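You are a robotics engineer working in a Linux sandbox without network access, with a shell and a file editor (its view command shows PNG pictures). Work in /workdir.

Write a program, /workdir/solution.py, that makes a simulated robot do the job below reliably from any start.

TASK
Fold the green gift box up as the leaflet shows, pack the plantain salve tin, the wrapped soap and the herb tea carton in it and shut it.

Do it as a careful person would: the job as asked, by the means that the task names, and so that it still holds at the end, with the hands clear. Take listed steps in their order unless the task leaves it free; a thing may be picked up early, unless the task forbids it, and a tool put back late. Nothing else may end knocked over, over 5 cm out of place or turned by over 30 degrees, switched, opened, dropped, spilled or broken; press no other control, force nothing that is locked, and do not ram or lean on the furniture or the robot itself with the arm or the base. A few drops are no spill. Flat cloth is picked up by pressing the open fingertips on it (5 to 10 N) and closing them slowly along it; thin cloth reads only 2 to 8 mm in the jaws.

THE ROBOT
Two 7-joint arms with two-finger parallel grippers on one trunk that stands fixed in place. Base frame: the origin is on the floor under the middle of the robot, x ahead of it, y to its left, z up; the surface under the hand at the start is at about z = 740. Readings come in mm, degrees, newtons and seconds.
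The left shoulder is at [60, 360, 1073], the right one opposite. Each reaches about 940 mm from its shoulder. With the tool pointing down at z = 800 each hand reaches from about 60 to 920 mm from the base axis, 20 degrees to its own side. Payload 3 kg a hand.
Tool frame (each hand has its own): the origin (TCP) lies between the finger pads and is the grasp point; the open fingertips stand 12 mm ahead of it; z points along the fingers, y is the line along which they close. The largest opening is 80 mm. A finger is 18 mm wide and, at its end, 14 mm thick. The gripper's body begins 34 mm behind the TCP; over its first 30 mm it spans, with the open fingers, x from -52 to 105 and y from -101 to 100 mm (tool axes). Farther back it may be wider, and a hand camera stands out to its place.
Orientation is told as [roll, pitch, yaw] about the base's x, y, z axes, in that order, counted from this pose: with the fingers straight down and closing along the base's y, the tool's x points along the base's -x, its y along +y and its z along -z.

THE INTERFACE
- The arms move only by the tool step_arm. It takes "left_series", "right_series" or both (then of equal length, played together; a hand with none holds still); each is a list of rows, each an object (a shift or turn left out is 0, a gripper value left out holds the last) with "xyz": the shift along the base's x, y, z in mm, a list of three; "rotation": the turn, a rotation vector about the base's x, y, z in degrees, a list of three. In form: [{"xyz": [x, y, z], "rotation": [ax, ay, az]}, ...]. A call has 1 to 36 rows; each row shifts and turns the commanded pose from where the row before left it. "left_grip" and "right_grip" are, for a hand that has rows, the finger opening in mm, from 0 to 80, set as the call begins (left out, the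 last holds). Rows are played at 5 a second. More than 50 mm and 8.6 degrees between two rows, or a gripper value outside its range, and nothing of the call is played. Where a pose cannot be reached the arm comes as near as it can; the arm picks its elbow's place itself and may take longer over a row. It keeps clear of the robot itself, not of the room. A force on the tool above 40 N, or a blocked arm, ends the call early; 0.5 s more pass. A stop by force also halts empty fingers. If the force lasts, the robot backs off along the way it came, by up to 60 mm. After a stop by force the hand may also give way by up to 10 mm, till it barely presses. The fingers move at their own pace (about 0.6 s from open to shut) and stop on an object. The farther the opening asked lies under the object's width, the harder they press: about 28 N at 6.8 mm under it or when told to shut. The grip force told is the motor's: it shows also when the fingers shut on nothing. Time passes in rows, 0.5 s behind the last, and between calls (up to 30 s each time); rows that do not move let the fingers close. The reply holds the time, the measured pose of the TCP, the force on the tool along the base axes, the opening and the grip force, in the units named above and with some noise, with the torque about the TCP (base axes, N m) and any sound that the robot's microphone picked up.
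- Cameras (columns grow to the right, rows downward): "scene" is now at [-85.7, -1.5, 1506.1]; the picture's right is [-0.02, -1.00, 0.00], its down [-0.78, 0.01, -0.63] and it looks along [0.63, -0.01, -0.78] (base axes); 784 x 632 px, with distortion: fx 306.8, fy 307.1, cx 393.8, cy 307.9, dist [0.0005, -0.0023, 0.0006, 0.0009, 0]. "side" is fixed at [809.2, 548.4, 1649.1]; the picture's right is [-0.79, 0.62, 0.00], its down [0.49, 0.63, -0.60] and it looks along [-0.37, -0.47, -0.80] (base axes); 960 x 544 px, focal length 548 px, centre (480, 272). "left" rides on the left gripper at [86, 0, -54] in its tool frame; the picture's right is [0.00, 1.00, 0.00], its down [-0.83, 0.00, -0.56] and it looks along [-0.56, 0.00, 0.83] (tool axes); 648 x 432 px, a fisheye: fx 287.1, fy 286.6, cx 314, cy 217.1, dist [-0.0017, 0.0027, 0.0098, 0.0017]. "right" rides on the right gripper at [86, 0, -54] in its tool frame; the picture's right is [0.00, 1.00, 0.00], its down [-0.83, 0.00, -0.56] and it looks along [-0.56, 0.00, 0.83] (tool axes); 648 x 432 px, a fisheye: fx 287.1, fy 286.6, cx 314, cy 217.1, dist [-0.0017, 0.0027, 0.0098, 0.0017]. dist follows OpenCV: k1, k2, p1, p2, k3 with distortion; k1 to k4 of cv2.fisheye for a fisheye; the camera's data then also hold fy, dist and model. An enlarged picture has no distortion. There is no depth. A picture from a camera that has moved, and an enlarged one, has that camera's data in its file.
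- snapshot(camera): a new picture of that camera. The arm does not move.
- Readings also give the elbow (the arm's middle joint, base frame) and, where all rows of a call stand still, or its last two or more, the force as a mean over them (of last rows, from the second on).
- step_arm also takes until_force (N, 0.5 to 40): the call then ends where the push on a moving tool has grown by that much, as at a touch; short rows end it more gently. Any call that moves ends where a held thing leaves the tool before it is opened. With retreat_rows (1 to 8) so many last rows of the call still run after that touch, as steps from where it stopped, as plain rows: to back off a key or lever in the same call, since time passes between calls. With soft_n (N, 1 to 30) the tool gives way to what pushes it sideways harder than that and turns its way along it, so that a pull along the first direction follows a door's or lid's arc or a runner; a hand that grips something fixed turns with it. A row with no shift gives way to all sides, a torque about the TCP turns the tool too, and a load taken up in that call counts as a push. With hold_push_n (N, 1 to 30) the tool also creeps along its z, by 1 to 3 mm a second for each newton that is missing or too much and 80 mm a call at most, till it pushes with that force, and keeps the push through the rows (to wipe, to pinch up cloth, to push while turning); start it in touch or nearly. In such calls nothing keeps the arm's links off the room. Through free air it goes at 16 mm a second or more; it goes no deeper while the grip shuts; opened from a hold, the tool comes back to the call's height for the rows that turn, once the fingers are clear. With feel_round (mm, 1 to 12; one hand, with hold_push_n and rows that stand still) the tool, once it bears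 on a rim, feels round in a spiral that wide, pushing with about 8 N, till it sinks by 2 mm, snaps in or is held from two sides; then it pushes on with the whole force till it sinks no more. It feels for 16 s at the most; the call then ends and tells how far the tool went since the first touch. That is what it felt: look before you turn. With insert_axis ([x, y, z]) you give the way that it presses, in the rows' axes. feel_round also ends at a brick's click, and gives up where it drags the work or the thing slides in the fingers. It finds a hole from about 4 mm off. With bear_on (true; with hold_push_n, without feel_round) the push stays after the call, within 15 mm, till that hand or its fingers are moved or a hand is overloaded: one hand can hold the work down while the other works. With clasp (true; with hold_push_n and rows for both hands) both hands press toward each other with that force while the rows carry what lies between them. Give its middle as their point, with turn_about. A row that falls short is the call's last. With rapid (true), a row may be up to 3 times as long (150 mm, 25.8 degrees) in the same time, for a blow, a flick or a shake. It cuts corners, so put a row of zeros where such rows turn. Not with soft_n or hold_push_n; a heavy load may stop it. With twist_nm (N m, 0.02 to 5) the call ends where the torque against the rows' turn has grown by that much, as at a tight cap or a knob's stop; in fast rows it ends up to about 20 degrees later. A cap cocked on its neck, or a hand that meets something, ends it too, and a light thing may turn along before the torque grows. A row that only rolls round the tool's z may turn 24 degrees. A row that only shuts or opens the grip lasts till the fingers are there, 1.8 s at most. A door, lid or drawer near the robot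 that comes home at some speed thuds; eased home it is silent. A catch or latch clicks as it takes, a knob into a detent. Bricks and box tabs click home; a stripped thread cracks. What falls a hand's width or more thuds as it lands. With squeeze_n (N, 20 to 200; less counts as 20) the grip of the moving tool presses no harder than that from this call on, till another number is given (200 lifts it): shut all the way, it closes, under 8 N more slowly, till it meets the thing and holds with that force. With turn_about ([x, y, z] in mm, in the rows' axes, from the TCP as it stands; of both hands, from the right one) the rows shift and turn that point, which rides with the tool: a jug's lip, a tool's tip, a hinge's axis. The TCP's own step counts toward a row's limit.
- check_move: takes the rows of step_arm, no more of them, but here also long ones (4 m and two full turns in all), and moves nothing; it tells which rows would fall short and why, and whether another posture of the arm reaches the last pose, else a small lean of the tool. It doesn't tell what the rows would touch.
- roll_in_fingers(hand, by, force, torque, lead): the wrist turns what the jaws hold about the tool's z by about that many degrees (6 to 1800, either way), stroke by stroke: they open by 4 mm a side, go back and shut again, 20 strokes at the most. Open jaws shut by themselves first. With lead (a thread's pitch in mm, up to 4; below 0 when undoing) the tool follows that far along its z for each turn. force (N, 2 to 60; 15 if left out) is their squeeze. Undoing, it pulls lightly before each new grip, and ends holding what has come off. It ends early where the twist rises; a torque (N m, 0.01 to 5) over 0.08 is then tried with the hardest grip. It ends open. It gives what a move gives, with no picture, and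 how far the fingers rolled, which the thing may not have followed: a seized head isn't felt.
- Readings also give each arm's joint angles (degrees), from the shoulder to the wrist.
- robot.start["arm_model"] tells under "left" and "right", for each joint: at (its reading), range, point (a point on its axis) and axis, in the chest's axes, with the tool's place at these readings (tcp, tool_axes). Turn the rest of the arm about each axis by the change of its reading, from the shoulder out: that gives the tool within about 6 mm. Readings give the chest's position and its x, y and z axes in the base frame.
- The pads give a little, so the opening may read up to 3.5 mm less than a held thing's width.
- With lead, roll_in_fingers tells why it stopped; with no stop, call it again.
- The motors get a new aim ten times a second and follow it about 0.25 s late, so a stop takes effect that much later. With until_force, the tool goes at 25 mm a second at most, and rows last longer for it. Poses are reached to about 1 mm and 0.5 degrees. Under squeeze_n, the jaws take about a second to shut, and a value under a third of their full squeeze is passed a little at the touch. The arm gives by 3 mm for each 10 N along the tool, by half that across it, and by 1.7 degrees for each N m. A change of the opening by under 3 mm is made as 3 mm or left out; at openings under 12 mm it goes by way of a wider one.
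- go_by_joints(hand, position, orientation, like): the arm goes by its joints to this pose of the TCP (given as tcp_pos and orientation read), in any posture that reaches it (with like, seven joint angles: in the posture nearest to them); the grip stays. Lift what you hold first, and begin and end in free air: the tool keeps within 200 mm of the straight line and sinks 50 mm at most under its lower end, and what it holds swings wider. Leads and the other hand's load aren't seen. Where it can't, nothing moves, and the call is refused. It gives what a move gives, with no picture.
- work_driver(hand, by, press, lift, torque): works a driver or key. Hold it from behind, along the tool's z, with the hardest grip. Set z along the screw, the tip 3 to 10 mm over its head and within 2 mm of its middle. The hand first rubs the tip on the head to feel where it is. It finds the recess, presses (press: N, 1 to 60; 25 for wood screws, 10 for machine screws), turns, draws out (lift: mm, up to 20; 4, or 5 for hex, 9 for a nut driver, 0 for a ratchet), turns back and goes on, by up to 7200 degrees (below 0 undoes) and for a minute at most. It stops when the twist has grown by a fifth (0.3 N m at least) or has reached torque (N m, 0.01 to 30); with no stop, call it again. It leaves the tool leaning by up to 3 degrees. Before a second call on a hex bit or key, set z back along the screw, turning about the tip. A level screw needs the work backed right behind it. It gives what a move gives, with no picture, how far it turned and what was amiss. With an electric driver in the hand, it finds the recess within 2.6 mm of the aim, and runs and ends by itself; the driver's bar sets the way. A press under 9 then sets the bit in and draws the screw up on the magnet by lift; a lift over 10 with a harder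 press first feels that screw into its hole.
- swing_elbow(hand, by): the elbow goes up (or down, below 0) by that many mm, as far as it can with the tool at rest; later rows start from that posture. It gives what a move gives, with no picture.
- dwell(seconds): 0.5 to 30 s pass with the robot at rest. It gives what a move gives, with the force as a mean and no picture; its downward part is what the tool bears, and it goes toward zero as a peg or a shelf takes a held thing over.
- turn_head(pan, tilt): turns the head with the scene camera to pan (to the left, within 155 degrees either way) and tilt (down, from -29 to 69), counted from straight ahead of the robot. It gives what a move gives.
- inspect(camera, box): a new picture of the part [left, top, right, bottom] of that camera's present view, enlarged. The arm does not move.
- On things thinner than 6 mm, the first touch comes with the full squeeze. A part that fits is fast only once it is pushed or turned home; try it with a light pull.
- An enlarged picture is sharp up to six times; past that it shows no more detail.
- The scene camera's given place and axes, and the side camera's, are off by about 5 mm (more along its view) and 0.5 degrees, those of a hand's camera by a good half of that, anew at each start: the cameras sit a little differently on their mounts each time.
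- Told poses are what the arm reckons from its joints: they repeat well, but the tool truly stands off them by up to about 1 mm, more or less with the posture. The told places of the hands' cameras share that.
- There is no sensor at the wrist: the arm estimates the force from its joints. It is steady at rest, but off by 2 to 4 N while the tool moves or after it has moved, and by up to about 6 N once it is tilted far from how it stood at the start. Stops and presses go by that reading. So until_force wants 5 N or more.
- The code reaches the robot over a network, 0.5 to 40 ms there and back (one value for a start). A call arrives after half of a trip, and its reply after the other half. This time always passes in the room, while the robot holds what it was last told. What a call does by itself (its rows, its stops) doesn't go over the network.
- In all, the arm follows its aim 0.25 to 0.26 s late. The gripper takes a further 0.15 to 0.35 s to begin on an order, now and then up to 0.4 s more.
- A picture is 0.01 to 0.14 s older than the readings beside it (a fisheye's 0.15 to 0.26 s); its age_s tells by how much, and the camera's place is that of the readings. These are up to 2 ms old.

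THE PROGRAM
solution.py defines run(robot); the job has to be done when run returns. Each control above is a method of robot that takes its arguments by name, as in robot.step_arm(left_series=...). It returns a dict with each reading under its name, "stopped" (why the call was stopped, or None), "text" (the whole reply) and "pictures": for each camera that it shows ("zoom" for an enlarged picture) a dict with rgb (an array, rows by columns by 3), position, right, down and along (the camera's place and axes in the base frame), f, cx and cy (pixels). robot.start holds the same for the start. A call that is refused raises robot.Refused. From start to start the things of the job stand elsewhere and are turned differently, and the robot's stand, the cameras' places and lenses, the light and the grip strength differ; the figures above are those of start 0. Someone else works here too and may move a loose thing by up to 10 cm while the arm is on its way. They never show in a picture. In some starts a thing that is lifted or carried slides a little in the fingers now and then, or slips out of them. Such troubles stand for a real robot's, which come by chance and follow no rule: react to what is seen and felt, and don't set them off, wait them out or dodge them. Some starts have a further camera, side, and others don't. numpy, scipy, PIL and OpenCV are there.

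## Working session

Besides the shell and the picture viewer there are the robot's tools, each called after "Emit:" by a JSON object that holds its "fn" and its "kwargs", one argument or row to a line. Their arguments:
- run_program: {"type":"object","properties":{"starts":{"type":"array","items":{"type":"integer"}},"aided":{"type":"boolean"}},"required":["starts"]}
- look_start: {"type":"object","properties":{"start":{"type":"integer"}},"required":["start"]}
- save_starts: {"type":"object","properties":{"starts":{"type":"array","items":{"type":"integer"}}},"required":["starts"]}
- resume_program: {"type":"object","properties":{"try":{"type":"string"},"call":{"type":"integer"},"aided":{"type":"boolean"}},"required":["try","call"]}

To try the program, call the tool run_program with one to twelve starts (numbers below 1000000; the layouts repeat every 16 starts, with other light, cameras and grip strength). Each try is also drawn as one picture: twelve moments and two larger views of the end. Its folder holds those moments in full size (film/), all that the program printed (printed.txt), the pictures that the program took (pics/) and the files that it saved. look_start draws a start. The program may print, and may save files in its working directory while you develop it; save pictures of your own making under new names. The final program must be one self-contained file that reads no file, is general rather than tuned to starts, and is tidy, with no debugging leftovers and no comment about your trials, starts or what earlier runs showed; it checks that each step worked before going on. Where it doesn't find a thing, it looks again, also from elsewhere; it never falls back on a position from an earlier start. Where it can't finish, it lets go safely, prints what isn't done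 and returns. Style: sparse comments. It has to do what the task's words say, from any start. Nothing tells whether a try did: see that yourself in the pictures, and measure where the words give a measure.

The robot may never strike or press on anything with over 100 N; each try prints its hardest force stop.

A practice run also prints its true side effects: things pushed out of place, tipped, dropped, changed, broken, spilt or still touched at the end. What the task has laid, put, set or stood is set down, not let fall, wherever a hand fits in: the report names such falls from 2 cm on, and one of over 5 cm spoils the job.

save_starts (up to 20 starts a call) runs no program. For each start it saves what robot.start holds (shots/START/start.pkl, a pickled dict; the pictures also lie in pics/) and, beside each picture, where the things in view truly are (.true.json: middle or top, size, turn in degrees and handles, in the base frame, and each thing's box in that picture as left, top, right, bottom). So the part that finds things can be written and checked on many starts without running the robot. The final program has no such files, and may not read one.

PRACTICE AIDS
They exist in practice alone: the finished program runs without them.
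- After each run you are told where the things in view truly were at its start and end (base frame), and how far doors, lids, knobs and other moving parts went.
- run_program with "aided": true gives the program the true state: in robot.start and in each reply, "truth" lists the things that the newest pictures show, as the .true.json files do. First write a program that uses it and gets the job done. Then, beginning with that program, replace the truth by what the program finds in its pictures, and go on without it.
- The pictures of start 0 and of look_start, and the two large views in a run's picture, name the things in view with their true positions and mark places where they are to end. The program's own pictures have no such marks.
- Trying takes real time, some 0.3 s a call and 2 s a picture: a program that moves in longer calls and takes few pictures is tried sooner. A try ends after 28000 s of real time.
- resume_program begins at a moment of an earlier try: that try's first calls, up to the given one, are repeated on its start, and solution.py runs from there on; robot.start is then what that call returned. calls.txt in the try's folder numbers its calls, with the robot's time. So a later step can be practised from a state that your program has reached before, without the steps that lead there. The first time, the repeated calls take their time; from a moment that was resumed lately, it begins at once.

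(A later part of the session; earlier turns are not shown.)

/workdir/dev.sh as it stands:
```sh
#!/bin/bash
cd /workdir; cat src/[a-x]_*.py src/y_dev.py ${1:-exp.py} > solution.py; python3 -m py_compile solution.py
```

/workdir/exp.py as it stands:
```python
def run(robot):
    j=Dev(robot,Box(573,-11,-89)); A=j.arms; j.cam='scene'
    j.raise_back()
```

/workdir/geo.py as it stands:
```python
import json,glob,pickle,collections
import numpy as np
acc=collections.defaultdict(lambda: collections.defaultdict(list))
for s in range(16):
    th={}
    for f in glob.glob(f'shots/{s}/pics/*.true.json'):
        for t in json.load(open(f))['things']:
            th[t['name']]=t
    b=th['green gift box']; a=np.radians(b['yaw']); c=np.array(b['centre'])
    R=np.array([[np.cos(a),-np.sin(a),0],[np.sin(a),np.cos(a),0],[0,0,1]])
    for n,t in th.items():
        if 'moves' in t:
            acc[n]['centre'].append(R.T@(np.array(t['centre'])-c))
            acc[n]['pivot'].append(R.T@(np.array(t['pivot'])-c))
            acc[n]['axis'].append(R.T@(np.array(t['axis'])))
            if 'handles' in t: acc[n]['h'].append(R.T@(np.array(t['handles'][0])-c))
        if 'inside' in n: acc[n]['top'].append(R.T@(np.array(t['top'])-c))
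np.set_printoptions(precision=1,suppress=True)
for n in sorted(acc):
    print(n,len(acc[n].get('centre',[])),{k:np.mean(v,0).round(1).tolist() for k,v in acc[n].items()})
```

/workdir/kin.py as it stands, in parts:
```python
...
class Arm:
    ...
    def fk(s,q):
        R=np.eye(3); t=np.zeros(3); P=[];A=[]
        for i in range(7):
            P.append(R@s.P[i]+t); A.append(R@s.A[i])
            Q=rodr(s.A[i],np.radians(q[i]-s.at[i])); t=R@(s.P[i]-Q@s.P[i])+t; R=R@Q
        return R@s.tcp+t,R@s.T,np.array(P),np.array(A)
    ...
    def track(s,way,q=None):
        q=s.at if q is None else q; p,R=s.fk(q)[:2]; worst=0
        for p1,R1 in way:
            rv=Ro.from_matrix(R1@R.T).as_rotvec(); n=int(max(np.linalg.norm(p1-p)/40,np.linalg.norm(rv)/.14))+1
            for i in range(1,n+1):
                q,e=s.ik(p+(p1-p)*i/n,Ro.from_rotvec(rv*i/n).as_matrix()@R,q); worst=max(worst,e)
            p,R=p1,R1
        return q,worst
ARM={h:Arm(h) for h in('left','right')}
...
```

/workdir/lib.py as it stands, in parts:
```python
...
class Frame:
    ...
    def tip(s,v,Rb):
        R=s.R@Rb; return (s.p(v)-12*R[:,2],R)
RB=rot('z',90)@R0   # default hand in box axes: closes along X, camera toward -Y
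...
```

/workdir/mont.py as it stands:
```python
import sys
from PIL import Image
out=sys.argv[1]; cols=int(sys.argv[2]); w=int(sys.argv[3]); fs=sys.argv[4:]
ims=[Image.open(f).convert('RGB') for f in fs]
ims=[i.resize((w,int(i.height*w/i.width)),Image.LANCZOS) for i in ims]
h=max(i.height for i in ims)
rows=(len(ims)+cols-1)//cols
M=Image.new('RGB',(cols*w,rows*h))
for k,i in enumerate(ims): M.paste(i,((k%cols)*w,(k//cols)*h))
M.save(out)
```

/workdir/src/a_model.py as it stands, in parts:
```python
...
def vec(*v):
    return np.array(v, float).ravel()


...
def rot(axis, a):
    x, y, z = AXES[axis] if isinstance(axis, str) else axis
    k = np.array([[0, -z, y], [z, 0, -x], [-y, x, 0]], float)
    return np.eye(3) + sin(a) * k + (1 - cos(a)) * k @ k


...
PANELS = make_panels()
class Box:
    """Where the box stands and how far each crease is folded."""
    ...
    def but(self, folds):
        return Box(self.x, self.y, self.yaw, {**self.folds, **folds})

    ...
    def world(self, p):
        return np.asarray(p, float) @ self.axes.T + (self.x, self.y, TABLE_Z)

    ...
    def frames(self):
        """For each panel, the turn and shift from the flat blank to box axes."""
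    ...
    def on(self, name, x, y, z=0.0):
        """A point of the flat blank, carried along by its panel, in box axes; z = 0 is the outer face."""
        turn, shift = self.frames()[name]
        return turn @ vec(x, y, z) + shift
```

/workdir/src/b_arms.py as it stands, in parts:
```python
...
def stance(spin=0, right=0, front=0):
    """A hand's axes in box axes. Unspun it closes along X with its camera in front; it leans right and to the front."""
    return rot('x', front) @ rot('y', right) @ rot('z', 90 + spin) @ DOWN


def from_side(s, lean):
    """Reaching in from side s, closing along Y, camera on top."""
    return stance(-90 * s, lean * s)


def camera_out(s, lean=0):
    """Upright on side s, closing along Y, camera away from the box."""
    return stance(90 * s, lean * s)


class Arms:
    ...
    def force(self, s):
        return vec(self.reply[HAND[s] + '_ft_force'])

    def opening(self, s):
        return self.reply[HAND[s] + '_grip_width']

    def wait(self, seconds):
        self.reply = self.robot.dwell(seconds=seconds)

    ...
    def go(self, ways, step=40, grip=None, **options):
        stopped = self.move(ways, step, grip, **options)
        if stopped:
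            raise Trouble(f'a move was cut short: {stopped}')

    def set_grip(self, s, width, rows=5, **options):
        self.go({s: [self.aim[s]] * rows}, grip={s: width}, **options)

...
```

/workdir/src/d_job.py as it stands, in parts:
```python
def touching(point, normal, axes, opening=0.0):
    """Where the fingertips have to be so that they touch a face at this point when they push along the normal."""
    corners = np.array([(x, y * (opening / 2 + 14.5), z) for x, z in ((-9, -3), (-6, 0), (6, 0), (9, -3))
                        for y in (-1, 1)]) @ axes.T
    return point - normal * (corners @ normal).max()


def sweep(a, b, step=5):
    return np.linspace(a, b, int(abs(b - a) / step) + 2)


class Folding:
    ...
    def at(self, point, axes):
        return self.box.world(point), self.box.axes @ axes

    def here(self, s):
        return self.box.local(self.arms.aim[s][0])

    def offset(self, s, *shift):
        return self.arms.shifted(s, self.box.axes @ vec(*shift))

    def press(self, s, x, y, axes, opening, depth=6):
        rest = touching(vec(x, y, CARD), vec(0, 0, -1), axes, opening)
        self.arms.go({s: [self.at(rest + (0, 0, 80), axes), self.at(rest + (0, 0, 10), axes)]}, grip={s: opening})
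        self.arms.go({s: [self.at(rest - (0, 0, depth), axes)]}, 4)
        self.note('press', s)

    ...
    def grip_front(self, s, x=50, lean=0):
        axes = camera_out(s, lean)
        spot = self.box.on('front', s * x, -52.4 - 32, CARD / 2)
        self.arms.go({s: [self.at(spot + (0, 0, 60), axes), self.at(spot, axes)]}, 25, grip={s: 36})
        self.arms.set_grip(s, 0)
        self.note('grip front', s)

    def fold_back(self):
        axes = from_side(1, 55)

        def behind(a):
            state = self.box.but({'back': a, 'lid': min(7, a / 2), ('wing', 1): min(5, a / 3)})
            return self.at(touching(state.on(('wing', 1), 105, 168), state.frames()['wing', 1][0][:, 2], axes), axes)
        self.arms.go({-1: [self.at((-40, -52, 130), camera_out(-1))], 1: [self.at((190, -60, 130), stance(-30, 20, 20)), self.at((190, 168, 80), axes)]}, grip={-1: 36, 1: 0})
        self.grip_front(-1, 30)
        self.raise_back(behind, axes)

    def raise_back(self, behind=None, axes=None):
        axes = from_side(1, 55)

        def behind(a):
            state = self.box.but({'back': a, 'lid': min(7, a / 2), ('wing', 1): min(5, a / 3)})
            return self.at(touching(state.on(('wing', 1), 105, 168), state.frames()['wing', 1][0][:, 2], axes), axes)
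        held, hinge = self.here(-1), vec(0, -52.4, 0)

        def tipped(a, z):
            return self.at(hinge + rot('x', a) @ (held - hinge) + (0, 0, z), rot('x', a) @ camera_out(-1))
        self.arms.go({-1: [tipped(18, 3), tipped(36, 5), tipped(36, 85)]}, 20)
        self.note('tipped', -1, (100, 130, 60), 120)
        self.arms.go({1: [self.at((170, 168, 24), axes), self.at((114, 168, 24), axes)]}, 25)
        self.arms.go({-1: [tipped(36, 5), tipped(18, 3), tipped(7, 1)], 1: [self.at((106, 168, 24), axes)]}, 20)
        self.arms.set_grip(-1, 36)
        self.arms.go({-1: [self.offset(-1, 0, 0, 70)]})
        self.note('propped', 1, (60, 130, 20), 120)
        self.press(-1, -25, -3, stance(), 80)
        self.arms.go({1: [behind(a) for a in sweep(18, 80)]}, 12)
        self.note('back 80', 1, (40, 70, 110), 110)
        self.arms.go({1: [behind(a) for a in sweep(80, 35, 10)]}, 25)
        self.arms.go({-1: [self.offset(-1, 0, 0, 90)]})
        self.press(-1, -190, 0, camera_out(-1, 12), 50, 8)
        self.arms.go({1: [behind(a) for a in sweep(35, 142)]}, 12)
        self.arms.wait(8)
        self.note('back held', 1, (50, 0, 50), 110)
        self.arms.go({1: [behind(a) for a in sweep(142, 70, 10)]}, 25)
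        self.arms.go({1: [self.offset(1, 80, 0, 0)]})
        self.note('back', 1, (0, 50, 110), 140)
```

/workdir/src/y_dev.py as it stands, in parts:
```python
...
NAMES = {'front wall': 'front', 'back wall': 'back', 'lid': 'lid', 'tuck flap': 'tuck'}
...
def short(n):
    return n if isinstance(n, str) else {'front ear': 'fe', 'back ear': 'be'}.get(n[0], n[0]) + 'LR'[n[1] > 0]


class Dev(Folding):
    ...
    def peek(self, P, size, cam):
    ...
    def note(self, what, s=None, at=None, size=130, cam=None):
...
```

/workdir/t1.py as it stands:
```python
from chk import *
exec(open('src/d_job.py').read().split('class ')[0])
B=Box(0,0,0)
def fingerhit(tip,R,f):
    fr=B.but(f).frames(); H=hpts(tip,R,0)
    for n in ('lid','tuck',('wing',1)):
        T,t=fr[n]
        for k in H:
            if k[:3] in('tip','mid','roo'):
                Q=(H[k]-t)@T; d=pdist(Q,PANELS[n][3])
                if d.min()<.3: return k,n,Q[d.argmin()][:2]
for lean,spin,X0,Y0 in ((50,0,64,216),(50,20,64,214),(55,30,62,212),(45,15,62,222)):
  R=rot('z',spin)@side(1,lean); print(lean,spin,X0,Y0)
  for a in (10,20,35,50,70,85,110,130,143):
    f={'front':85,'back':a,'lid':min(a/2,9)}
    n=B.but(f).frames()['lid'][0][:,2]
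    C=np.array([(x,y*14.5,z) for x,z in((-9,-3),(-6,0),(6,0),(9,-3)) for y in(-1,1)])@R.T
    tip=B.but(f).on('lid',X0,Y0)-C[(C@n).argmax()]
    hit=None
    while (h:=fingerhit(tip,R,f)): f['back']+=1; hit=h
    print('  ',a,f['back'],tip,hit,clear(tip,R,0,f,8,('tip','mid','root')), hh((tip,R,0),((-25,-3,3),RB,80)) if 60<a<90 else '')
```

```bash
cd /workdir && sed -i 's/for lean,spin,X0,Y0 in .*/for lean,spin,X0,Y0 in ((85,12,98,150),(85,16,96,160)):/; s/for a in (10,20,35,50/for a in (35,50/; s/min(a\/2,9)/min(a\/2,6)/; s/(-25,-3,3)/(-35,-3,3)/' t1.py && python3 t1.py && cat > t2.py <<'E'
from kin import *
for cx in (400,590):
  for yaw in (-97,-83):
    F=Frame(cx,0,yaw); R=rot('z',12)@rot('y',85)@rot('z',-90)@RB
    q=None
    for way in ([F.tip((200,0,200),rot('y',42)@rot('z',-45)@RB),F.tip((200,100,150),R),F.tip((96,150,62),R)],[F.tip((96,60,110),R)],[F.tip((96,-20,70),R)]):
        q,e=ARM['right'].track(way,q); print(cx,yaw,q,round(e,1),ARM['right'].fk(q)[2][[5,6],2]-740)
E
python3 t2.py
```

```text
85 12 98 150
   35 37 [ 92.8 144.4  50.5] ('mid-1', ('wing', 1), array([122.2, 150.9])) black/table:3 
   50 52 [ 92.8 126.7  68.8] ('mid-1', ('wing', 1), array([119.6, 150.8]))  
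   70 72 [92.8 96.9 84.9] ('mid-1', ('wing', 1), array([119.6, 151.4]))  (74, 'tip-1', 'body')
   85 86 [95.5 72.5 92.9] ('tip-1', ('wing', 1), array([ 97.7, 153. ]))  (54, 'tip-1', 'body')
   110 111 [ 91.3  29.9 100.9] ('tip-1', ('wing', 1), array([ 95.1, 150. ]))  
   130 131 [91.3  1.  83.2] ('tip-1', ('wing', 1), array([ 95.1, 150.3])) black/back ear1:7 
   143 144 [ 91.3 -13.7  66.7] ('tip-1', ('wing', 1), array([ 95.1, 150.4])) black/back ear1:4 
85 16 96 160
   35 37 [ 89.9 151.6  57. ] ('root-1', ('wing', 1), array([129.8, 163.3])) body/wing1:7 
   50 51 [ 89.9 131.9  77. ] ('tip-1', ('wing', 1), array([ 93.1, 159.3])) body/wing1:8 
   70 71 [89.9 98.9 94.6] ('tip-1', ('wing', 1), array([ 93.1, 159.5]))  (75, 'tip-1', 'body')
   85 86 [ 92.5  72.1 102.9] ('tip-1', ('wing', 1), array([ 95.7, 163. ]))  (52, 'tip-1', 'body')
   110 111 [ 88.4  25.  109.9] ('tip-1', ('wing', 1), array([ 93.1, 160.1]))  
   130 131 [88.4 -6.7 90.1] ('tip-1', ('wing', 1), array([ 93.1, 160.4]))  
   143 144 [ 88.4 -22.8  71.9] ('tip-1', ('wing', 1), array([ 93.1, 160.6])) black/back ear1:6 
400 -97 [  5.2  43.3  -1.1 119.3  88.2  86.1  17.5] 0.0 [164.8  71.8]
400 -97 [  6.5  28.6   0.3 138.6  90.5  84.6  12.8] 0.0 [214.6 119.8]
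400 -97 [  7.7  31.8   2.1 146.7  94.3  83.8   1.5] 0.0 [176.8  79.8]
400 -83 [  2.1  50.8   6.2 103.7  74.   86.9  26.1] 0.0 [159.9  71.8]
400 -83 [  1.3  35.1   6.8 125.4  75.6  85.8  20.1] 0.0 [211.5 119.8]
400 -83 [  1.5  35.7   6.8 135.7  76.7  83.1   9.5] 0.0 [175.6  79.8]
590 -97 [-5.  65.8 11.2 75.4 76.1 81.7 40.5] 0.0 [147.8  71.8]
590 -97 [ -7.2  47.2  13.5 103.1  79.8  78.7  31.6] 0.0 [203.8 119.8]
590 -97 [ -7.4  45.2  14.5 115.8  82.7  76.4  20.8] 0.0 [171.1  79.8]
590 -83 [-4.4 96.  37.3 25.9 40.6 93.3 63.4] 0.9 [120.7  72.1]
590 -83 [-13.4  60.   24.9  84.3  58.3  82.6  43.2] 0.0 [193.  119.8]
590 -83 [-16.3  55.1  24.6 101.2  59.9  78.2  32.3] 0.0 [163.3  79.8]
```

```bash
cd /workdir && python3 - <<'E'
s=open('/workdir/src/d_job.py').read()
a=s.index("    def fold_back(self):"); b=s.index("        self.note('propped'")
s=s[:a]+'''    def fold_back(self):
        axes = rot('z', 14) @ from_side(1, 84)

        def behind(a):
            state = self.box.but({'back': a, 'lid': 6})
            return self.at(touching(state.on('lid', 90, 162), state.frames()['lid'][0][:, 2], axes), axes)
        self.arms.go({1: [self.at((200, 150, 90), axes)]}, grip={1: 0})
        if self.arms.opening(-1) > 10:
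            self.grip_front(-1, 30)
        held, hinge = self.here(-1), vec(0, -52.4, 0)

        def tipped(a, z):
            return self.at(hinge + rot('x', a) @ (held - hinge) + (0, 4, z), rot('x', a) @ camera_out(-1))
        self.arms.go({-1: [tipped(18, 3), tipped(36, 5), tipped(36, 120)]}, 20)
        self.note('tipped', -1, (100, 130, 100), 120)
        self.arms.go({1: [self.at((160, 150, 62), axes), self.at((91, 145, 62), axes)]}, 25)
        self.arms.go({-1: [tipped(36, 30), tipped(18, 10), tipped(0, 1)]}, 20)
        self.arms.set_grip(-1, 50)
        self.arms.go({-1: [self.offset(-1, 0, 0, 70)]})
'''+s[b:]
s=s.replace("self.press(-1, -25, -3, stance(), 80)","self.press(-1, -30, -3, stance(), 80)\n        self.note('pressed', 1, (60, 100, 50), 120)")
s=s.replace("sweep(18, 80)","sweep(42, 78)").replace("sweep(80, 35, 10)","sweep(78, 42, 10)").replace("sweep(35, 142)","sweep(42, 142)")
open('/workdir/src/d_job.py','w').write(s)
E
sed -i 's/raise_back/fold_back/' exp.py; ./dev.sh
```

```text
(no output)
```

Emit:
{"fn": "resume_program", "kwargs": {
  "try": "017_start15",
  "call": 24,
  "aided": true
}}

```text
start 15: the program ran to its end; ended at 94 s after 24 calls; force stops 0; side effects: gift left inner is still touched; picture: runs/020_start15/film.png
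truly, at the start (base frame, mm): green gift box middle [611.0, -10.0, 741.0], turned -89.0 degrees; plantain salve tin middle [721.0, 208.0, 749.0], turned -94.0 degrees; green gift box inside top [615.0, -10.0, 743.0], turned -89.0 degrees; wrapped soap middle [591.0, 286.0, 749.0], turned 25.0 degrees; herb tea carton middle [736.0, -393.0, 749.0], turned -177.0 degrees; green gift box right front ear middle [534.0, -125.0, 741.0], turned to -0.0 degrees (shut 90.0, open 0.0); green gift box right wall top middle [614.0, -164.0, 741.0], turned to 0.0 degrees (shut 90.0, open 0.0); green gift box right outer wall middle [613.0, -132.0, 741.0], turned to -0.0 degrees (shut 90.0, open 0.0); green gift box right inner wall middle [615.0, -195.0, 741.0], turned to 0.0 degrees (shut 90.0, open 0.0); green gift box front wall middle [530.0, -12.0, 741.0], turned to -0.0 degrees (shut 90.0, open 0.0); green gift box left inner wall middle [607.0, 175.0, 741.0], turned to 0.0 degrees (shut 90.0, open 0.0); green gift box left front ear middle [529.0, 101.0, 741.0], turned to -0.0 degrees (shut 90.0, open 0.0); green gift box right back ear middle [693.0, -122.0, 741.0], turned to 0.0 degrees (shut 90.0, open 0.0); green gift box left wall top middle [608.0, 143.0, 741.0], turned to 0.0 degrees (shut 90.0, open 0.0); green gift box left outer wall middle [608.0, 112.0, 741.0], turned to -0.0 degrees (shut 90.0, open 0.0); green gift box back wall middle [692.0, -9.0, 741.0], turned to -0.0 degrees (shut 90.0, open 0.0)
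truly, at the end (base frame, mm): green gift box middle [553.0, -6.0, 742.0], turned -94.0 degrees; plantain salve tin middle [721.0, 208.0, 749.0], turned -94.0 degrees; green gift box inside top [557.0, -6.0, 743.0], turned -94.0 degrees; wrapped soap middle [591.0, 286.0, 749.0], turned 25.0 degrees; herb tea carton middle [736.0, -393.0, 749.0], turned -177.0 degrees; green gift box left inner wall middle [565.0, 179.0, 741.0], turned to 0.1 degrees (shut 90.0, open 0.0); green gift box left wall top middle [563.0, 148.0, 741.0], turned to -0.1 degrees (shut 90.0, open 0.0); green gift box left outer wall middle [561.0, 116.0, 742.0], turned to 0.0 degrees (shut 90.0, open 0.0); green gift box left back ear middle [620.0, 103.0, 768.0], turned to 0.1 degrees (shut 90.0, open 0.0); green gift box right lid wing middle [625.0, -113.0, 847.0], turned to 1.5 degrees (shut 90.0, open 0.0); green gift box left front ear middle [504.0, 111.0, 768.0], turned to -0.8 degrees (shut 90.0, open 0.0); green gift box right back ear middle [605.0, -122.0, 768.0], turned to 0.1 degrees (shut 90.0, open 0.0); green gift box left lid wing middle [639.0, 92.0, 847.0], turned to 0.0 degrees (shut 90.0, open 0.0); green gift box right inner wall middle [542.0, -190.0, 742.0], turned to -0.1 degrees (shut 90.0, open 0.0); green gift box right wall top middle [544.0, -159.0, 742.0], turned to -0.0 degrees (shut 90.0, open 0.0); green gift box right outer wall middle [546.0, -127.0, 742.0], turned to 0.1 degrees (shut 90.0, open 0.0)
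truly, parts that move: green gift box right front ear turns from 90 (shut) to 0 (open) degrees: -0 at the start, -0.8 to -0 on the way, -0.8 at the end; green gift box right wall top turns from 90 (shut) to 0 (open) degrees: 0 at the start, 0 to 0.1 on the way, -0 at the end; green gift box right outer wall turns from 90 (shut) to 0 (open) degrees: -0 at the start, -0.2 to 0.4 on the way, 0.1 at the end; green gift box right inner wall turns from 90 (shut) to 0 (open) degrees: 0 at the start, -0.1 to 0 on the way, -0.1 at the end; green gift box front wall turns from 90 (shut) to 0 (open) degrees: -0 at the start, -0 to 110.5 on the way, 82.2 at the end; green gift box left inner wall turns from 90 (shut) to 0 (open) degrees: 0 at the start, 0 to 0.2 on the way, 0.1 at the end; green gift box left front ear turns from 90 (shut) to 0 (open) degrees: -0 at the start, -0.8 to -0 on the way, -0.8 at the end; green gift box right back ear turns from 90 (shut) to 0 (open) degrees: 0 at the start, 0 to 0.2 on the way, 0.1 at the end
[55] tipped: l p[-29.9 -71.7 143.6] e[ 0.  -0.5 -0.3] F[-0.2  0.5 -1.5] g3.0 front=52 feL=-1 feR=-1 box[  0.   0. 115.] yaw1.0 tilt3
[62] propped: r p[ 90.7 145.1  62.2] e[-0.3  0.1  0.2] F[-4.3  0.4 -0.3] g0.0 wingR=2 front=82 feL=-1 back=1 outerL=2 box[-0.1 -4.  22. ] yaw0.0 tilt19
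[67] press: l p[-29.9  -0.9   3.4] e[0.1 2.1 6.4] F[-2.   2.3 11.8] g79.9
[67] pressed: r p[ 91.3 145.1  62. ] e[0.3 0.1 0. ] F[-3.8  0.7 -2.3] g0.0 wingR=8 front=82 back=37 outerL=1 feL=-1 lid=6 box[-1.1 -4.   2. ] yaw1.0 tilt0
[70] back 80: r p[ 89.4  85.8 108.5] e[-0.6 -0.2  0.7] F[-4.1  2.4 -2.1] g0.0 wingR=5 back=75 front=82 outerL=1 feL=-1 lid=6 box[-0.1 -4.   1. ] yaw0.0 tilt0
[77] press: l p[-189.9   -0.6    4.8] e[ 0.1 -0.6  8.6] F[ 0.1 -7.2 19.3] g50.0
[90] back held: r p[ 90.1 -28.5  78.5] e[0.1 0.3 0.7] F[-2.4  2.4  2.3] g0.0 wingR=5 feR=-1 feL=-1 box[ -5.3 -19.9   2. ] yaw-5.0 tilt0
[94] back: r p[170.7 101.6 102.6] e[0.7 0.6 0.6] F[-5.2  0.4  0.7] g0.0 wingR=2 feL=-1 box[ -5.3 -19.9   2. ] yaw-5.0 tilt0
```

```bash
cd /workdir && cat > z.sh <<'E'
#!/bin/bash
# z.sh run cols width sed-range
cd /workdir; python3 mont.py v/a.png $2 $3 $(ls runs/$1*/pics/*zoom.png | sed -n "${4:-1,\$p}")
E
chmod +x z.sh; ./z.sh 020 3 600; cut -c1-40 runs/020_start15/calls.txt | tail -24 | tr '\n' ';'
```

```text
25 51.9 s step_arm;26 54.8 s step_arm;27 54.8 s snapshot;28 54.8 s inspect;29 56.4 s step_arm;30 59.1 s step_arm;31 61.4 s step_arm;32 62.5 s step_arm;33 62.5 s inspect;34 65.8 s step_arm;35 67.1 s step_arm;36 67.1 s inspect;37 69.5 s step_arm;38 69.5 s inspect;39 71.2 s step_arm;40 72.3 s step_arm;41 75.6 s step_arm;42 77.1 s step_arm;43 82.0 s step_arm;44 90.5 s dwell;45 90.5 s inspect;46 92.9 s step_arm;47 94.0 s step_arm;48 94.0 s inspect;
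```

View /workdir/v/a.png

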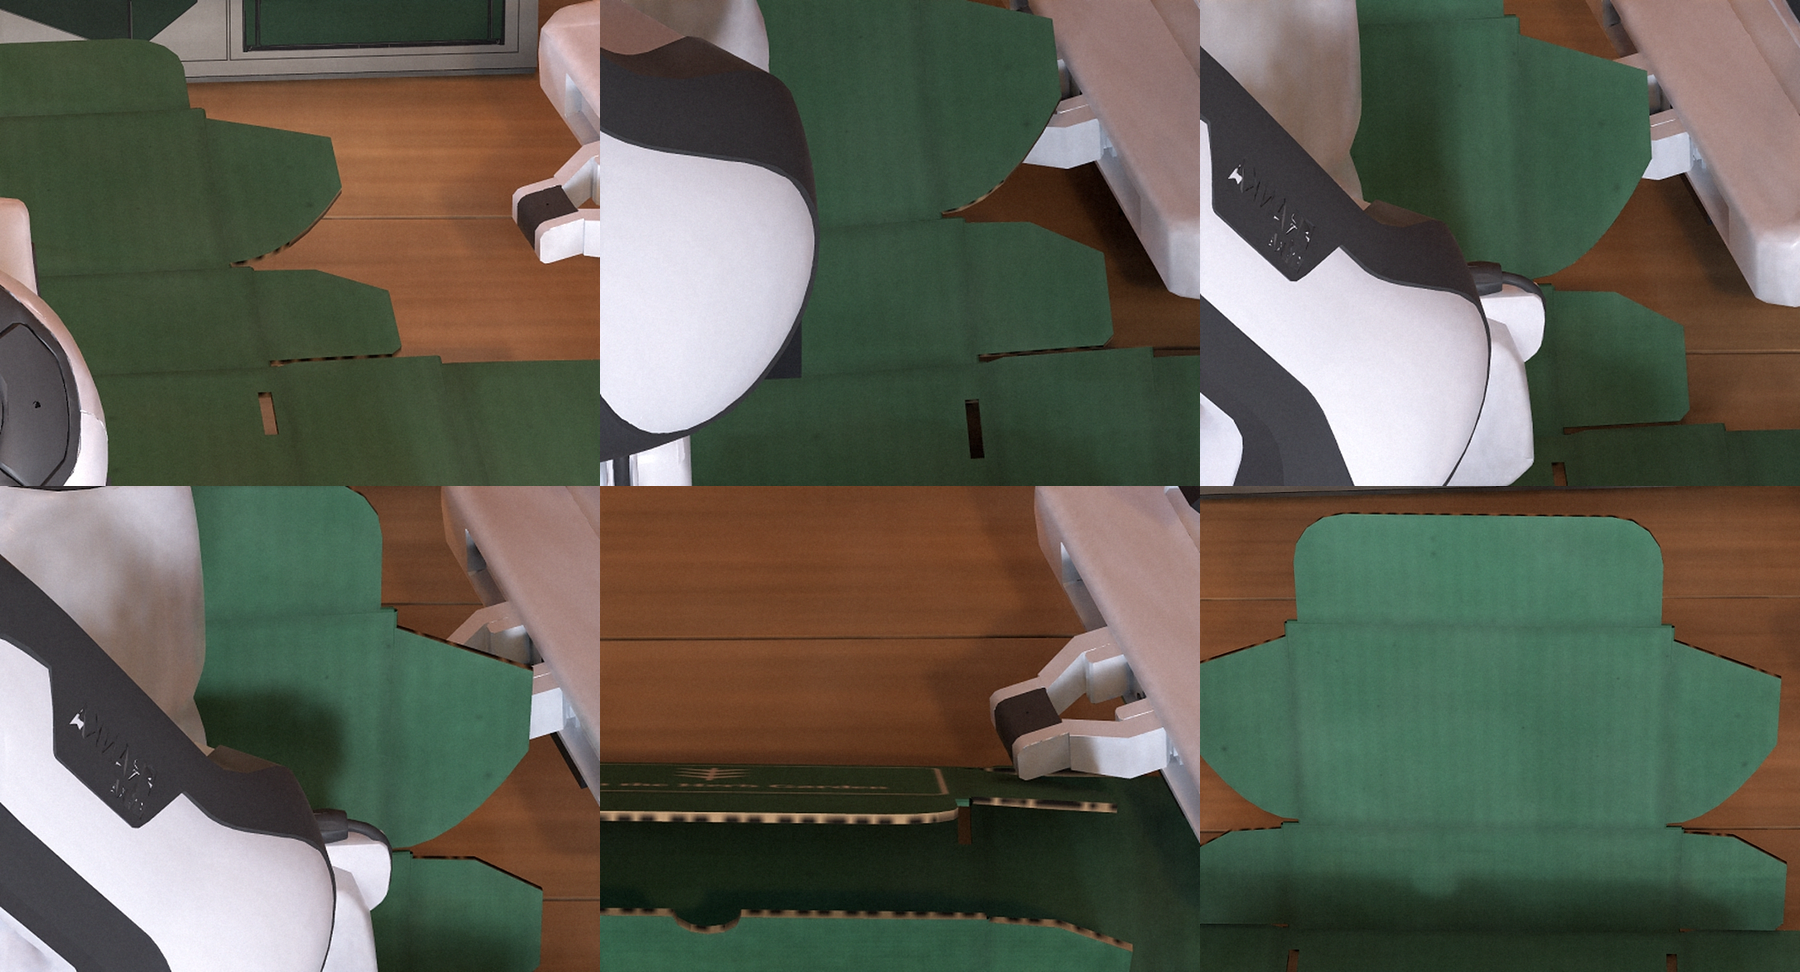

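```bash
cd /workdir && cat > exp.py <<'E'
def run(robot):
    j=Dev(robot,Box(569,-11,-89)); A=j.arms; j.cam='scene'; self=j
    axes = rot('z', 14) @ from_side(1, 84)
    def behind(a):
        state = self.box.but({'back': a, 'lid': 6})
        return self.at(touching(state.on('lid', 90, 162), state.frames()['lid'][0][:, 2], axes), axes)
    j.note('start',1,(20,40,30),80)
    self.press(-1, -188, 0, camera_out(-1, 8), 68, 11)
    j.note('pressed',-1,(20,40,30),80)
    for a,b in ((42,90),(90,120),(120,135),(135,145)):
        A.go({1: [behind(x) for x in sweep(a,b)]}, 12); j.note(b,1,(40,40,30),90); print(A.reply['left_moment'],A.force(-1))
    A.wait(8); j.note('held',1,(40,40,30),90,'side')
    A.go({1: [behind(a) for a in sweep(142, 70, 10)]}, 25)
    A.go({1: [self.offset(1, 80, 0, 0)]})
    self.note('back', 1, (30, 50, 60), 90)
E
./dev.sh
```

```text
(no output)
```

Emit:
{"fn": "resume_program", "kwargs": {
  "try": "020_start15",
  "call": 40,
  "aided": true
}}

```text
start 15: the program ran to its end; ended at 97 s after 19 calls; force stops 0; side effects: gift left inner is still touched; picture: runs/021_start15/film.png
truly, at the start (base frame, mm): green gift box middle [611.0, -10.0, 741.0], turned -89.0 degrees; plantain salve tin middle [721.0, 208.0, 749.0], turned -94.0 degrees; green gift box inside top [615.0, -10.0, 743.0], turned -89.0 degrees; wrapped soap middle [591.0, 286.0, 749.0], turned 25.0 degrees; herb tea carton middle [736.0, -393.0, 749.0], turned -177.0 degrees; green gift box right front ear middle [534.0, -125.0, 741.0], turned to -0.0 degrees (shut 90.0, open 0.0); green gift box right wall top middle [614.0, -164.0, 741.0], turned to 0.0 degrees (shut 90.0, open 0.0); green gift box right outer wall middle [613.0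, -132.0, 741.0], turned to -0.0 degrees (shut 90.0, open 0.0); green gift box right inner wall middle [615.0, -195.0, 741.0], turned to 0.0 degrees (shut 90.0, open 0.0); green gift box front wall middle [530.0, -12.0, 741.0], turned to -0.0 degrees (shut 90.0, open 0.0); green gift box left inner wall middle [607.0, 175.0, 741.0], turned to 0.0 degrees (shut 90.0, open 0.0); green gift box left front ear middle [529.0, 101.0, 741.0], turned to -0.0 degrees (shut 90.0, open 0.0); green gift box right back ear middle [693.0, -122.0, 741.0], turned to 0.0 degrees (shut 90.0, open 0.0); green gift box left wall top middle [608.0, 143.0, 741.0], turned to 0.0 degrees (shut 90.0, open 0.0); green gift box left outer wall middle [608.0, 112.0, 741.0], turned to -0.0 degrees (shut 90.0, open 0.0); green gift box back wall middle [692.0, -9.0, 741.0], turned to -0.0 degrees (shut 90.0, open 0.0)
truly, at the end (base frame, mm): green gift box middle [554.0, -6.0, 742.0], turned -93.0 degrees; plantain salve tin middle [721.0, 208.0, 749.0], turned -94.0 degrees; green gift box inside top [558.0, -6.0, 743.0], turned -93.0 degrees; wrapped soap middle [591.0, 286.0, 749.0], turned 25.0 degrees; herb tea carton middle [736.0, -393.0, 749.0], turned -177.0 degrees; green gift box left inner wall middle [565.0, 179.0, 741.0], turned to 0.2 degrees (shut 90.0, open 0.0); green gift box left wall top middle [563.0, 148.0, 741.0], turned to -0.2 degrees (shut 90.0, open 0.0); green gift box left outer wall middle [561.0, 116.0, 742.0], turned to 0.0 degrees (shut 90.0, open 0.0); green gift box left front ear middle [504.0, 110.0, 768.0], turned to -0.8 degrees (shut 90.0, open 0.0); green gift box left back ear middle [619.0, 103.0, 768.0], turned to -1.3 degrees (shut 90.0, open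 0.0); green gift box right lid wing middle [621.0, -113.0, 848.0], turned to 1.5 degrees (shut 90.0, open 0.0); green gift box right back ear middle [606.0, -122.0, 768.0], turned to -1.3 degrees (shut 90.0, open 0.0); green gift box left lid wing middle [633.0, 92.0, 848.0], turned to 0.0 degrees (shut 90.0, open 0.0); green gift box right inner wall middle [543.0, -191.0, 742.0], turned to -0.1 degrees (shut 90.0, open 0.0); green gift box right wall top middle [545.0, -160.0, 742.0], turned to 0.0 degrees (shut 90.0, open 0.0); green gift box right outer wall middle [547.0, -128.0, 742.0], turned to 0.2 degrees (shut 90.0, open 0.0)
truly, parts that move: green gift box right front ear turns from 90 (shut) to 0 (open) degrees: -0 at the start, -0.8 to -0 on the way, -0.8 at the end; green gift box right wall top turns from 90 (shut) to 0 (open) degrees: 0 at the start, 0 to 0.1 on the way, 0 at the end; green gift box right outer wall turns from 90 (shut) to 0 (open) degrees: -0 at the start, -0.2 to 0.4 on the way, 0.2 at the end; green gift box right inner wall turns from 90 (shut) to 0 (open) degrees: 0 at the start, -0.1 to 0 on the way, -0.1 at the end; green gift box front wall turns from 90 (shut) to 0 (open) degrees: -0 at the start, -0 to 110.5 on the way, 82.2 at the end; green gift box left inner wall turns from 90 (shut) to 0 (open) degrees: 0 at the start, 0 to 0.6 on the way, 0.2 at the end; green gift box left front ear turns from 90 (shut) to 0 (open) degrees: -0 at the start, -0.8 to -0 on the way, -0.8 at the end; green gift box right back ear turns from 90 (shut) to 0 (open) degrees: 0 at the start, -2 to 0.2 on the way, -1.3 at the end
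[72] start: r p[ 89.8 147.   66.6] e[0. 0. 0.] F[-3.6  0.2 -0.4] g0.0 wingR=2 front=82 lid=2 back=38 feL=-1 outerL=1 box[ -4.2 -10.9   2. ] yaw-3.0 tilt0
[77] press: l p[-188.2   -0.1    4.1] e[-0.2 -0.1 11.3] F[-1.4 -8.1 25.2] g68.1
[77] pressed: l p[-188.2   -0.1    4.1] e[-0.2 -0.1 11.3] F[-1.4 -8.1 25.2] g68.1 wingR=2 feL=-1 lid=2 back=37 box[ -5.2 -13.9   2. ] yaw-4.0 tilt0
[80] 90: r p[ 89.9  62.8 113.3] e[-0.1 -0.   0.8] F[-3.8  4.3  0.1] g0.0 wingR=3 outerL=-1 feL=-1 lid=6 back=78 box[ -5.3 -14.9   2. ] yaw-4.0 tilt0
[0.31, 0.28, -0.02] [-7.4  1.2 25.1]
[82] 120: r p[ 89.8   7.  104.4] e[-0.2  0.1  0.9] F[-4.5  2.7  3.3] g0.0 wingR=4 feL=-1 lid=6 feR=-1 box[ -5.3 -14.9   2. ] yaw-4.0 tilt0
[0.31, 0.26, -0.03] [-6.8  1.  23.8]
[84] 135: r p[ 89.5 -18.5  88.4] e[-0.5 -0.   0.7] F[-4.6  2.   2. ] g0.0 wingR=4 feR=-1 feL=-1 lid=6 box[ -5.3 -14.9   2. ] yaw-4.0 tilt0
[0.31, 0.25, -0.01] [-7.5  1.3 24.6]
[85] 145: r p[ 89.6 -32.5  74.3] e[-0.4  0.4  1.2] F[-5.1  4.4  3. ] g0.0 wingR=7 beR=-1 feR=-1 beL=-1 feL=-1 box[ -5.3 -14.9   2. ] yaw-4.0 tilt0
[0.31, 0.27, -0.01] [-7.4  1.2 25.1]
[94] held: r p[ 89.7 -32.6  74.4] e[-0.3  0.3  1.2] F[-4.3  3.6  2.6] g0.0 wingR=7 beR=-2 feR=-1 beL=-2 feL=-1 box[ -5.3 -14.9   2. ] yaw-4.0 tilt0
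[97] back: r p[171.1 100.6 103. ] e[ 1.1 -0.5  1. ] F[-5.   0.5  0.8] g0.0 feL=-1 beL=-1 wingR=2 beR=-1 box[ -5.3 -14.9   2. ] yaw-4.0 tilt0
```

```bash
cd /workdir && python3 geo.py | grep -v left | cut -c15-130; python3 - <<'E'
s=open('/workdir/src/d_job.py').read()
s=s.replace("sweep(42, 78)]}, 12)","sweep(42, 82)]}, 12)\n        self.arms.wait(4)").replace("sweep(78, 42, 10)","sweep(82, 33, 10)").replace("sweep(42, 142)","sweep(33, 144)").replace("sweep(142, 70, 10)","sweep(144, 65, 10)")
s=s.replace("""        self.note('propped', 1, (60, 130, 20), 120)
""","").replace("""        self.note('tipped', -1, (100, 130, 100), 120)
""","").replace("self.note('pressed', 1, (60, 100, 50), 120)","self.see()").replace("""        self.note('back 80', 1, (40, 70, 110), 110)
""","").replace("self.press(-1, -190, 0, camera_out(-1, 12), 50, 8)","self.hold_flap(-1)").replace("self.note('back', 1, (0, 50, 110), 140)","self.see()")
s+='''    def hold_flap(self, s):
        self.press(s, 188 * s, 0, camera_out(s, 8), 60, 9)

    def fold_ears(self, s):
        axes = from_side(s, 60)
        self.arms.go({s: [self.at((190 * s, 90, 70), axes)]}, grip={s: 0})
        for wall, t in (('back', 1), ('front', -1)):
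            ear = (wall + ' ear', s)

            def behind(a):
                state = self.box.but({ear: a, wall: max(self.box.folds[wall], 88) if a > 0 else self.box.folds[wall]})
                return self.at(touching(state.on(ear, 126 * s, 77 * t), state.frames()[ear][0][:, 2], axes), axes)
            self.arms.go({s: [self.at((165 * s, 80 * t, 27), axes), behind(-12)]}, 25)
            self.arms.go({s: [behind(a) for a in sweep(-12, 72, 10)]}, 6)
            self.note(wall + ' ear', s, (100 * s, 0, 30), 80)
            self.arms.go({s: [behind(a) for a in sweep(72, 20, 15)] + [self.at((165 * s, 60 * t, 27), axes)]}, 20)
        self.arms.go({s: [self.at((150 * s, 0, 26), axes)]}, grip={s: 46})
        self.note('ears', s, (100 * s, 0, 30), 80)
        self.arms.go({s: [self.at((80 * s, 0, 26), axes)]}, 6)
        self.arms.wait(6)
        self.note('ears in', s, (80 * s, 0, 30), 80)
        self.arms.go({s: [self.at((160 * s, 0, 28), axes), self.at((190 * s, 0, 90), axes)]}, 25)
        self.note('ears', s, (80 * s, 0, 30), 80)

'''
open('/workdir/src/d_job.py','w').write(s)
s=open('/workdir/src/y_dev.py').read()
s+='''    def see(self, *a, **k):
        things = {}
        for cam in ('scene', 'side'):
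            try:
                things.update({x['name']: x for x in self.peek(self.box.world((0, 20, 60)), 240, cam)})
            except self.robot.Refused:
                pass
        mid = {'front': (0, -80.7), 'back': (0, 81), 'lid': (0, 160.3), 'tuck': (0, 236), 'front ear': (112.7, -79.6), 'back ear': (112.7, 79.6),
               'wing': (102.8, 160.3), 'outer': (121.7, 0), 'top': (153.6, 0), 'inner': (185, 0)}
        parts = {NAMES[n[15:]]: x for n, x in things.items() if 'now' in x}
        folds = {**self.box.folds, **{n: x['now'] for n, x in parts.items()}}
        free = [n for n in PANELS if n not in parts and n != 'floor']

        def make(v):
            return Box(*v[:3], {**folds, **dict(zip(free, v[3:]))})

        def res(v):
            b = make(v); r = [(v - v0) * .005]
            for n, x in parts.items():
                m = mid[n] if isinstance(n, str) else (mid[n[0]][0] * n[1], mid[n[0]][1])
                r.append(b.world(b.on(n, *m, 1.5)) - x['centre'])
            if 'green gift box' in things:
                r.append(v[:2] - things['green gift box']['centre'][:2])
            return np.concatenate(r)
        v0 = vec(self.box.x, self.box.y, self.box.yaw, *[folds[n] for n in free])
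        fit = least_squares(res, v0)
        self.box = b = make(fit.x); self.things = things
        print(f'  see Box({b.x:.1f},{b.y:.1f},{b.yaw:.1f})', ' '.join(f"{short(n)}{'~' if n in free else '='}{a:.0f}" for n, a in b.folds.items() if abs(a) > 1.5), 'res %.1f' % abs(fit.fun).max())

'''
open('/workdir/src/y_dev.py','w').write(s)
E
cat > exp.py <<'E'
def run(robot):
    j=Dev(robot,Box(573,-11,-89)); A=j.arms; j.cam='scene'
    j.fold_back()
    j.fold_ears(1)
    A.go({1:[j.at((230,-20,150),from_side(1,40)),j.at((260,-20,150),camera_out(1,8))]})
    j.hold_flap(1)
    A.go({-1:[j.offset(-1,0,0,60),j.at((-260,-20,150),camera_out(-1,8)),j.at((-230,-20,150),from_side(-1,40))]})
    j.see()
    j.fold_ears(-1)
    j.see()
E
./dev.sh
```

```text
 back wall 11 {'centre': [-0.1, 80.9, 0.0], 'pivot': [0.0, 52.2, 0.0], 'axis': [1.0, -0.0, 0.0]}
 front wall 9 {'centre': [-0.4, -80.7, 0.0], 'pivot': [-0.3, -52.7, 0.0], 'axis': [-1.0, 0.0, 0.0]}
 inside 0 {'top': [0.1, 4.0, 2.0]}
 lid 10 {'centre': [-0.0, 160.4, 0.0], 'pivot': [-0.1, 109.5, 0.0], 'axis': [1.0, -0.0, 0.0]}
 right back ear 14 {'centre': [113.1, 79.4, 0.0], 'pivot': [89.8, 81.7, 0.0], 'axis': [-0.0, -1.0, 0.0], 'h': [130.5
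 right front ear 11 {'centre': [112.6, -79.9, 0.0], 'pivot': [89.5, -82.1, 0.0], 'axis': [-0.0, -1.0, 0.0], 'h': [13
 right inner wall 13 {'centre': [185.1, -0.4, 0.0], 'pivot': [157.1, -0.4, 0.0], 'axis': [-0.0, -1.0, 0.0], 'h': [20
 right lid wing 14 {'centre': [103.0, 160.8, 0.0], 'pivot': [82.2, 158.6, 0.0], 'axis': [-0.0, -1.0, 0.0], 'h': [122
 right outer wall 14 {'centre': [122.0, -0.4, 0.0], 'pivot': [93.2, -0.2, 0.0], 'axis': [-0.0, -1.0, 0.0]}
 right wall top 15 {'centre': [153.8, -0.2, 0.0], 'pivot': [150.2, -0.2, 0.0], 'axis': [-0.0, -1.0, 0.0]}
 tuck flap 8 {'centre': [-0.4, 236.1, 0.0], 'pivot': [-0.1, 210.9, 0.0], 'axis': [1.0, -0.0, 0.0], 'h': [-0.4, 253.2
```

Emit:
{"fn": "resume_program", "kwargs": {
  "try": "017_start15",
  "call": 24,
  "aided": true
}}

```text
start 15: the program ran to its end; ended at 179 s after 65 calls; force stops 0; side effects: gift right inner is still touched; picture: runs/022_start15/film.png
truly, at the start (base frame, mm): green gift box middle [611.0, -10.0, 741.0], turned -89.0 degrees; plantain salve tin middle [721.0, 208.0, 749.0], turned -94.0 degrees; green gift box inside top [615.0, -10.0, 743.0], turned -89.0 degrees; wrapped soap middle [591.0, 286.0, 749.0], turned 25.0 degrees; herb tea carton middle [736.0, -393.0, 749.0], turned -177.0 degrees; green gift box right front ear middle [534.0, -125.0, 741.0], turned to -0.0 degrees (shut 90.0, open 0.0); green gift box right wall top middle [614.0, -164.0, 741.0], turned to 0.0 degrees (shut 90.0, open 0.0); green gift box right outer wall middle [613.0, -132.0, 741.0], turned to -0.0 degrees (shut 90.0, open 0.0); green gift box right inner wall middle [615.0, -195.0, 741.0], turned to 0.0 degrees (shut 90.0, open 0.0); green gift box front wall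 middle [530.0, -12.0, 741.0], turned to -0.0 degrees (shut 90.0, open 0.0); green gift box left inner wall middle [607.0, 175.0, 741.0], turned to 0.0 degrees (shut 90.0, open 0.0); green gift box left front ear middle [529.0, 101.0, 741.0], turned to -0.0 degrees (shut 90.0, open 0.0); green gift box right back ear middle [693.0, -122.0, 741.0], turned to 0.0 degrees (shut 90.0, open 0.0); green gift box left wall top middle [608.0, 143.0, 741.0], turned to 0.0 degrees (shut 90.0, open 0.0); green gift box left outer wall middle [608.0, 112.0, 741.0], turned to -0.0 degrees (shut 90.0, open 0.0); green gift box back wall middle [692.0, -9.0, 741.0], turned to -0.0 degrees (shut 90.0, open 0.0)
truly, at the end (base frame, mm): green gift box middle [591.0, -17.0, 742.0], turned -90.0 degrees; plantain salve tin middle [721.0, 208.0, 749.0], turned -94.0 degrees; green gift box inside top [595.0, -17.0, 743.0], turned -90.0 degrees; wrapped soap middle [591.0, 286.0, 749.0], turned 25.0 degrees; herb tea carton middle [736.0, -393.0, 749.0], turned -177.0 degrees; green gift box right inner wall middle [592.0, -202.0, 741.0], turned to 0.2 degrees (shut 90.0, open 0.0); green gift box right wall top middle [592.0, -171.0, 741.0], turned to -0.1 degrees (shut 90.0, open 0.0); green gift box right outer wall middle [591.0, -139.0, 742.0], turned to -0.0 degrees (shut 90.0, open 0.0); green gift box right front ear middle [558.0, -111.0, 771.0], turned to 80.8 degrees (shut 90.0, open 0.0); green gift box right back ear middle [638.0, -127.0, 770.0], turned to 28.5 degrees (shut 90.0, open 0.0); green gift box left inner wall middle [591.0, 168.0, 742.0], turned to 0.1 degrees (shut 90.0, open 0.0); green gift box left wall top middle [591.0, 137.0, 742.0], turned to -0.1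 degrees (shut 90.0, open 0.0); green gift box left front ear middle [548.0, 92.0, 770.0], turned to 33.0 degrees (shut 90.0, open 0.0); green gift box left outer wall middle [591.0, 105.0, 742.0], turned to 0.0 degrees (shut 90.0, open 0.0); green gift box left back ear middle [634.0, 91.0, 771.0], turned to 38.1 degrees (shut 90.0, open 0.0); green gift box left lid wing middle [661.0, 86.0, 848.0], turned to 0.8 degrees (shut 90.0, open 0.0)
truly, parts that move: green gift box right front ear turns from 90 (shut) to 0 (open) degrees: -0 at the start, -0.8 to 138.5 on the way, 80.8 at the end; green gift box right wall top turns from 90 (shut) to 0 (open) degrees: 0 at the start, -0.1 to 1.8 on the way, -0.1 at the end; green gift box right outer wall turns from 90 (shut) to 0 (open) degrees: -0 at the start, -4.5 to 1.3 on the way, -0 at the end; green gift box right inner wall turns from 90 (shut) to 0 (open) degrees: 0 at the start, 0 to 1.5 on the way, 0.2 at the end; green gift box front wall turns from 90 (shut) to 0 (open) degrees: -0 at the start, -0 to 110.3 on the way, 92.7 at the end; green gift box left inner wall turns from 90 (shut) to 0 (open) degrees: 0 at the start, 0 to 1.2 on the way, 0.1 at the end; green gift box left front ear turns from 90 (shut) to 0 (open) degrees: -0 at the start, -0.8 to 69.3 on the way, 33 at the end; green gift box right back ear turns from 90 (shut) to 0 (open) degrees: 0 at the start, -5.9 to 60.9 on the way, 28.5 at the end
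[67] press: l p[-30.   -0.8   3.6] e[0.  2.2 6.6] F[-2.   1.7 12.4] g79.9
  see Box(562.7,-16.9,-85.1) front=82 back=36 lid=6 wingR=10 res 1.4
[82] press: l p[-188.    -0.7    4.1] e[ 0.  -0.7  9.3] F[-1.1 -8.2 23.1] g59.6
[96] back held: r p[ 89.8 -31.4  75.7] e[-0.2  0.1  0.9] F[-3.8  3.2  3.7] g0.0 wingR=6 feR=-1 beR=-6 beL=-6 feL=-1 lid=10 box[ 0.7 -4.8  2. ] yaw-1.9 tilt0
  see Box(559.5,-18.5,-86.5) front~82 back~80 lid~2 res 1.0
[107] back ear: r p[114.   24.4  29.4] e[4.4 2.6 2.2] F[4.8 4.2 2.4] g0.0 beR=61 outerR=-4 topR=2 outerL=1 innerR=2 wingR=2 feR=-1 beL=-1 feL=-1 box[-0.6 -2.5  3. ] yaw-0.5 tilt1
[116] front ear: r p[109.7 -20.9  28.3] e[0.1 0.9 1.2] F[-0.4 -1.1 -0.2] g0.0 feR=67 outerR=-3 topR=1 outerL=1 beR=29 innerR=1 feL=-1 beL=-1 front=94 box[-0.1  6.5  3. ] yaw1.5 tilt1
[120] ears: r p[149.    0.6  26.9] e[-1.   0.6  0.9] F[-3.2 -0.8 -0.3] g45.9 topR=1 innerR=1 feR=31 beR=29 feL=-1 beL=-1 wingR=1 box[-0.1  5.5  2. ] yaw1.5 tilt0
[129] ears in: r p[82.1  0.6 27.2] e[2.1 0.6 1.2] F[ 5.   1.  -0.6] g45.1 feR=138 beR=39 topR=1 innerR=1 feL=-1 beL=-1 front=73 box[-2.8 10.7  2. ] yaw2.5 tilt0
[131] ears: r p[189.6  -0.   90.7] e[-0.4 -0.   0.7] F[-3.3  1.  -1.8] g45.9 innerR=1 feL=-1 beL=-1 topR=1 feR=81 beR=29 wingR=1 box[-2.9  9.7  2. ] yaw2.5 tilt0
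[141] press: r p[189.9   1.1   3.8] e[1.9 1.1 9. ] F[ 2.7 -7.7 23.4] g59.9
  see Box(569.1,-14.8,-84.2) front~70 back~69 feR=81 beR=29 res 0.7
[155] back ear: l p[-113.9   22.9   29.7] e[-4.4  1.1  2.5] F[-5.2  1.7  1.6] g0.0 beL=65 outerL=-1 outerR=1 wingL=7 feL=-1 beR=29 feR=81 box[-1. -2.  4.] yaw0.2 tilt1
[164] front ear: l p[-110.3  -21.7   27.8] e[-0.8  0.1  0.7] F[ 1.  -0.7 -2.1] g0.0 feL=69 beL=30 outerR=1 feR=81 beR=29 front=92 box[-0.5  3.   3. ] yaw-0.8 tilt1
[167] ears: l p[-150.3    0.2   26.8] e[-0.3  0.2  0.8] F[ 2.2 -0.7 -1.3] g45.9 feL=33 beL=30 feR=81 beR=29 wingL=1 box[-0.5  3.   2. ] yaw-0.8 tilt0
[177] ears in: l p[-81.8   0.9  27.1] e[-1.8  0.9  1.1] F[-0.5 -1.5  0.9] g46.2 feL=34 beL=38 front=93 feR=81 beR=29 box[ 4.4 21.6  2. ] yaw-5.8 tilt0
[179] ears: l p[-190.5    0.7   90.3] e[-0.5  0.7  0.3] F[ 1.9 -0.5 -0.5] g45.9 feR=81 beR=28 feL=33 beL=38 wingL=1 box[ 4.4 21.6  2. ] yaw-5.8 tilt0
  see Box(591.3,-17.0,-89.9) front~83 back~80 feL=33 beL=38 feR=81 beR=28 res 0.6
```

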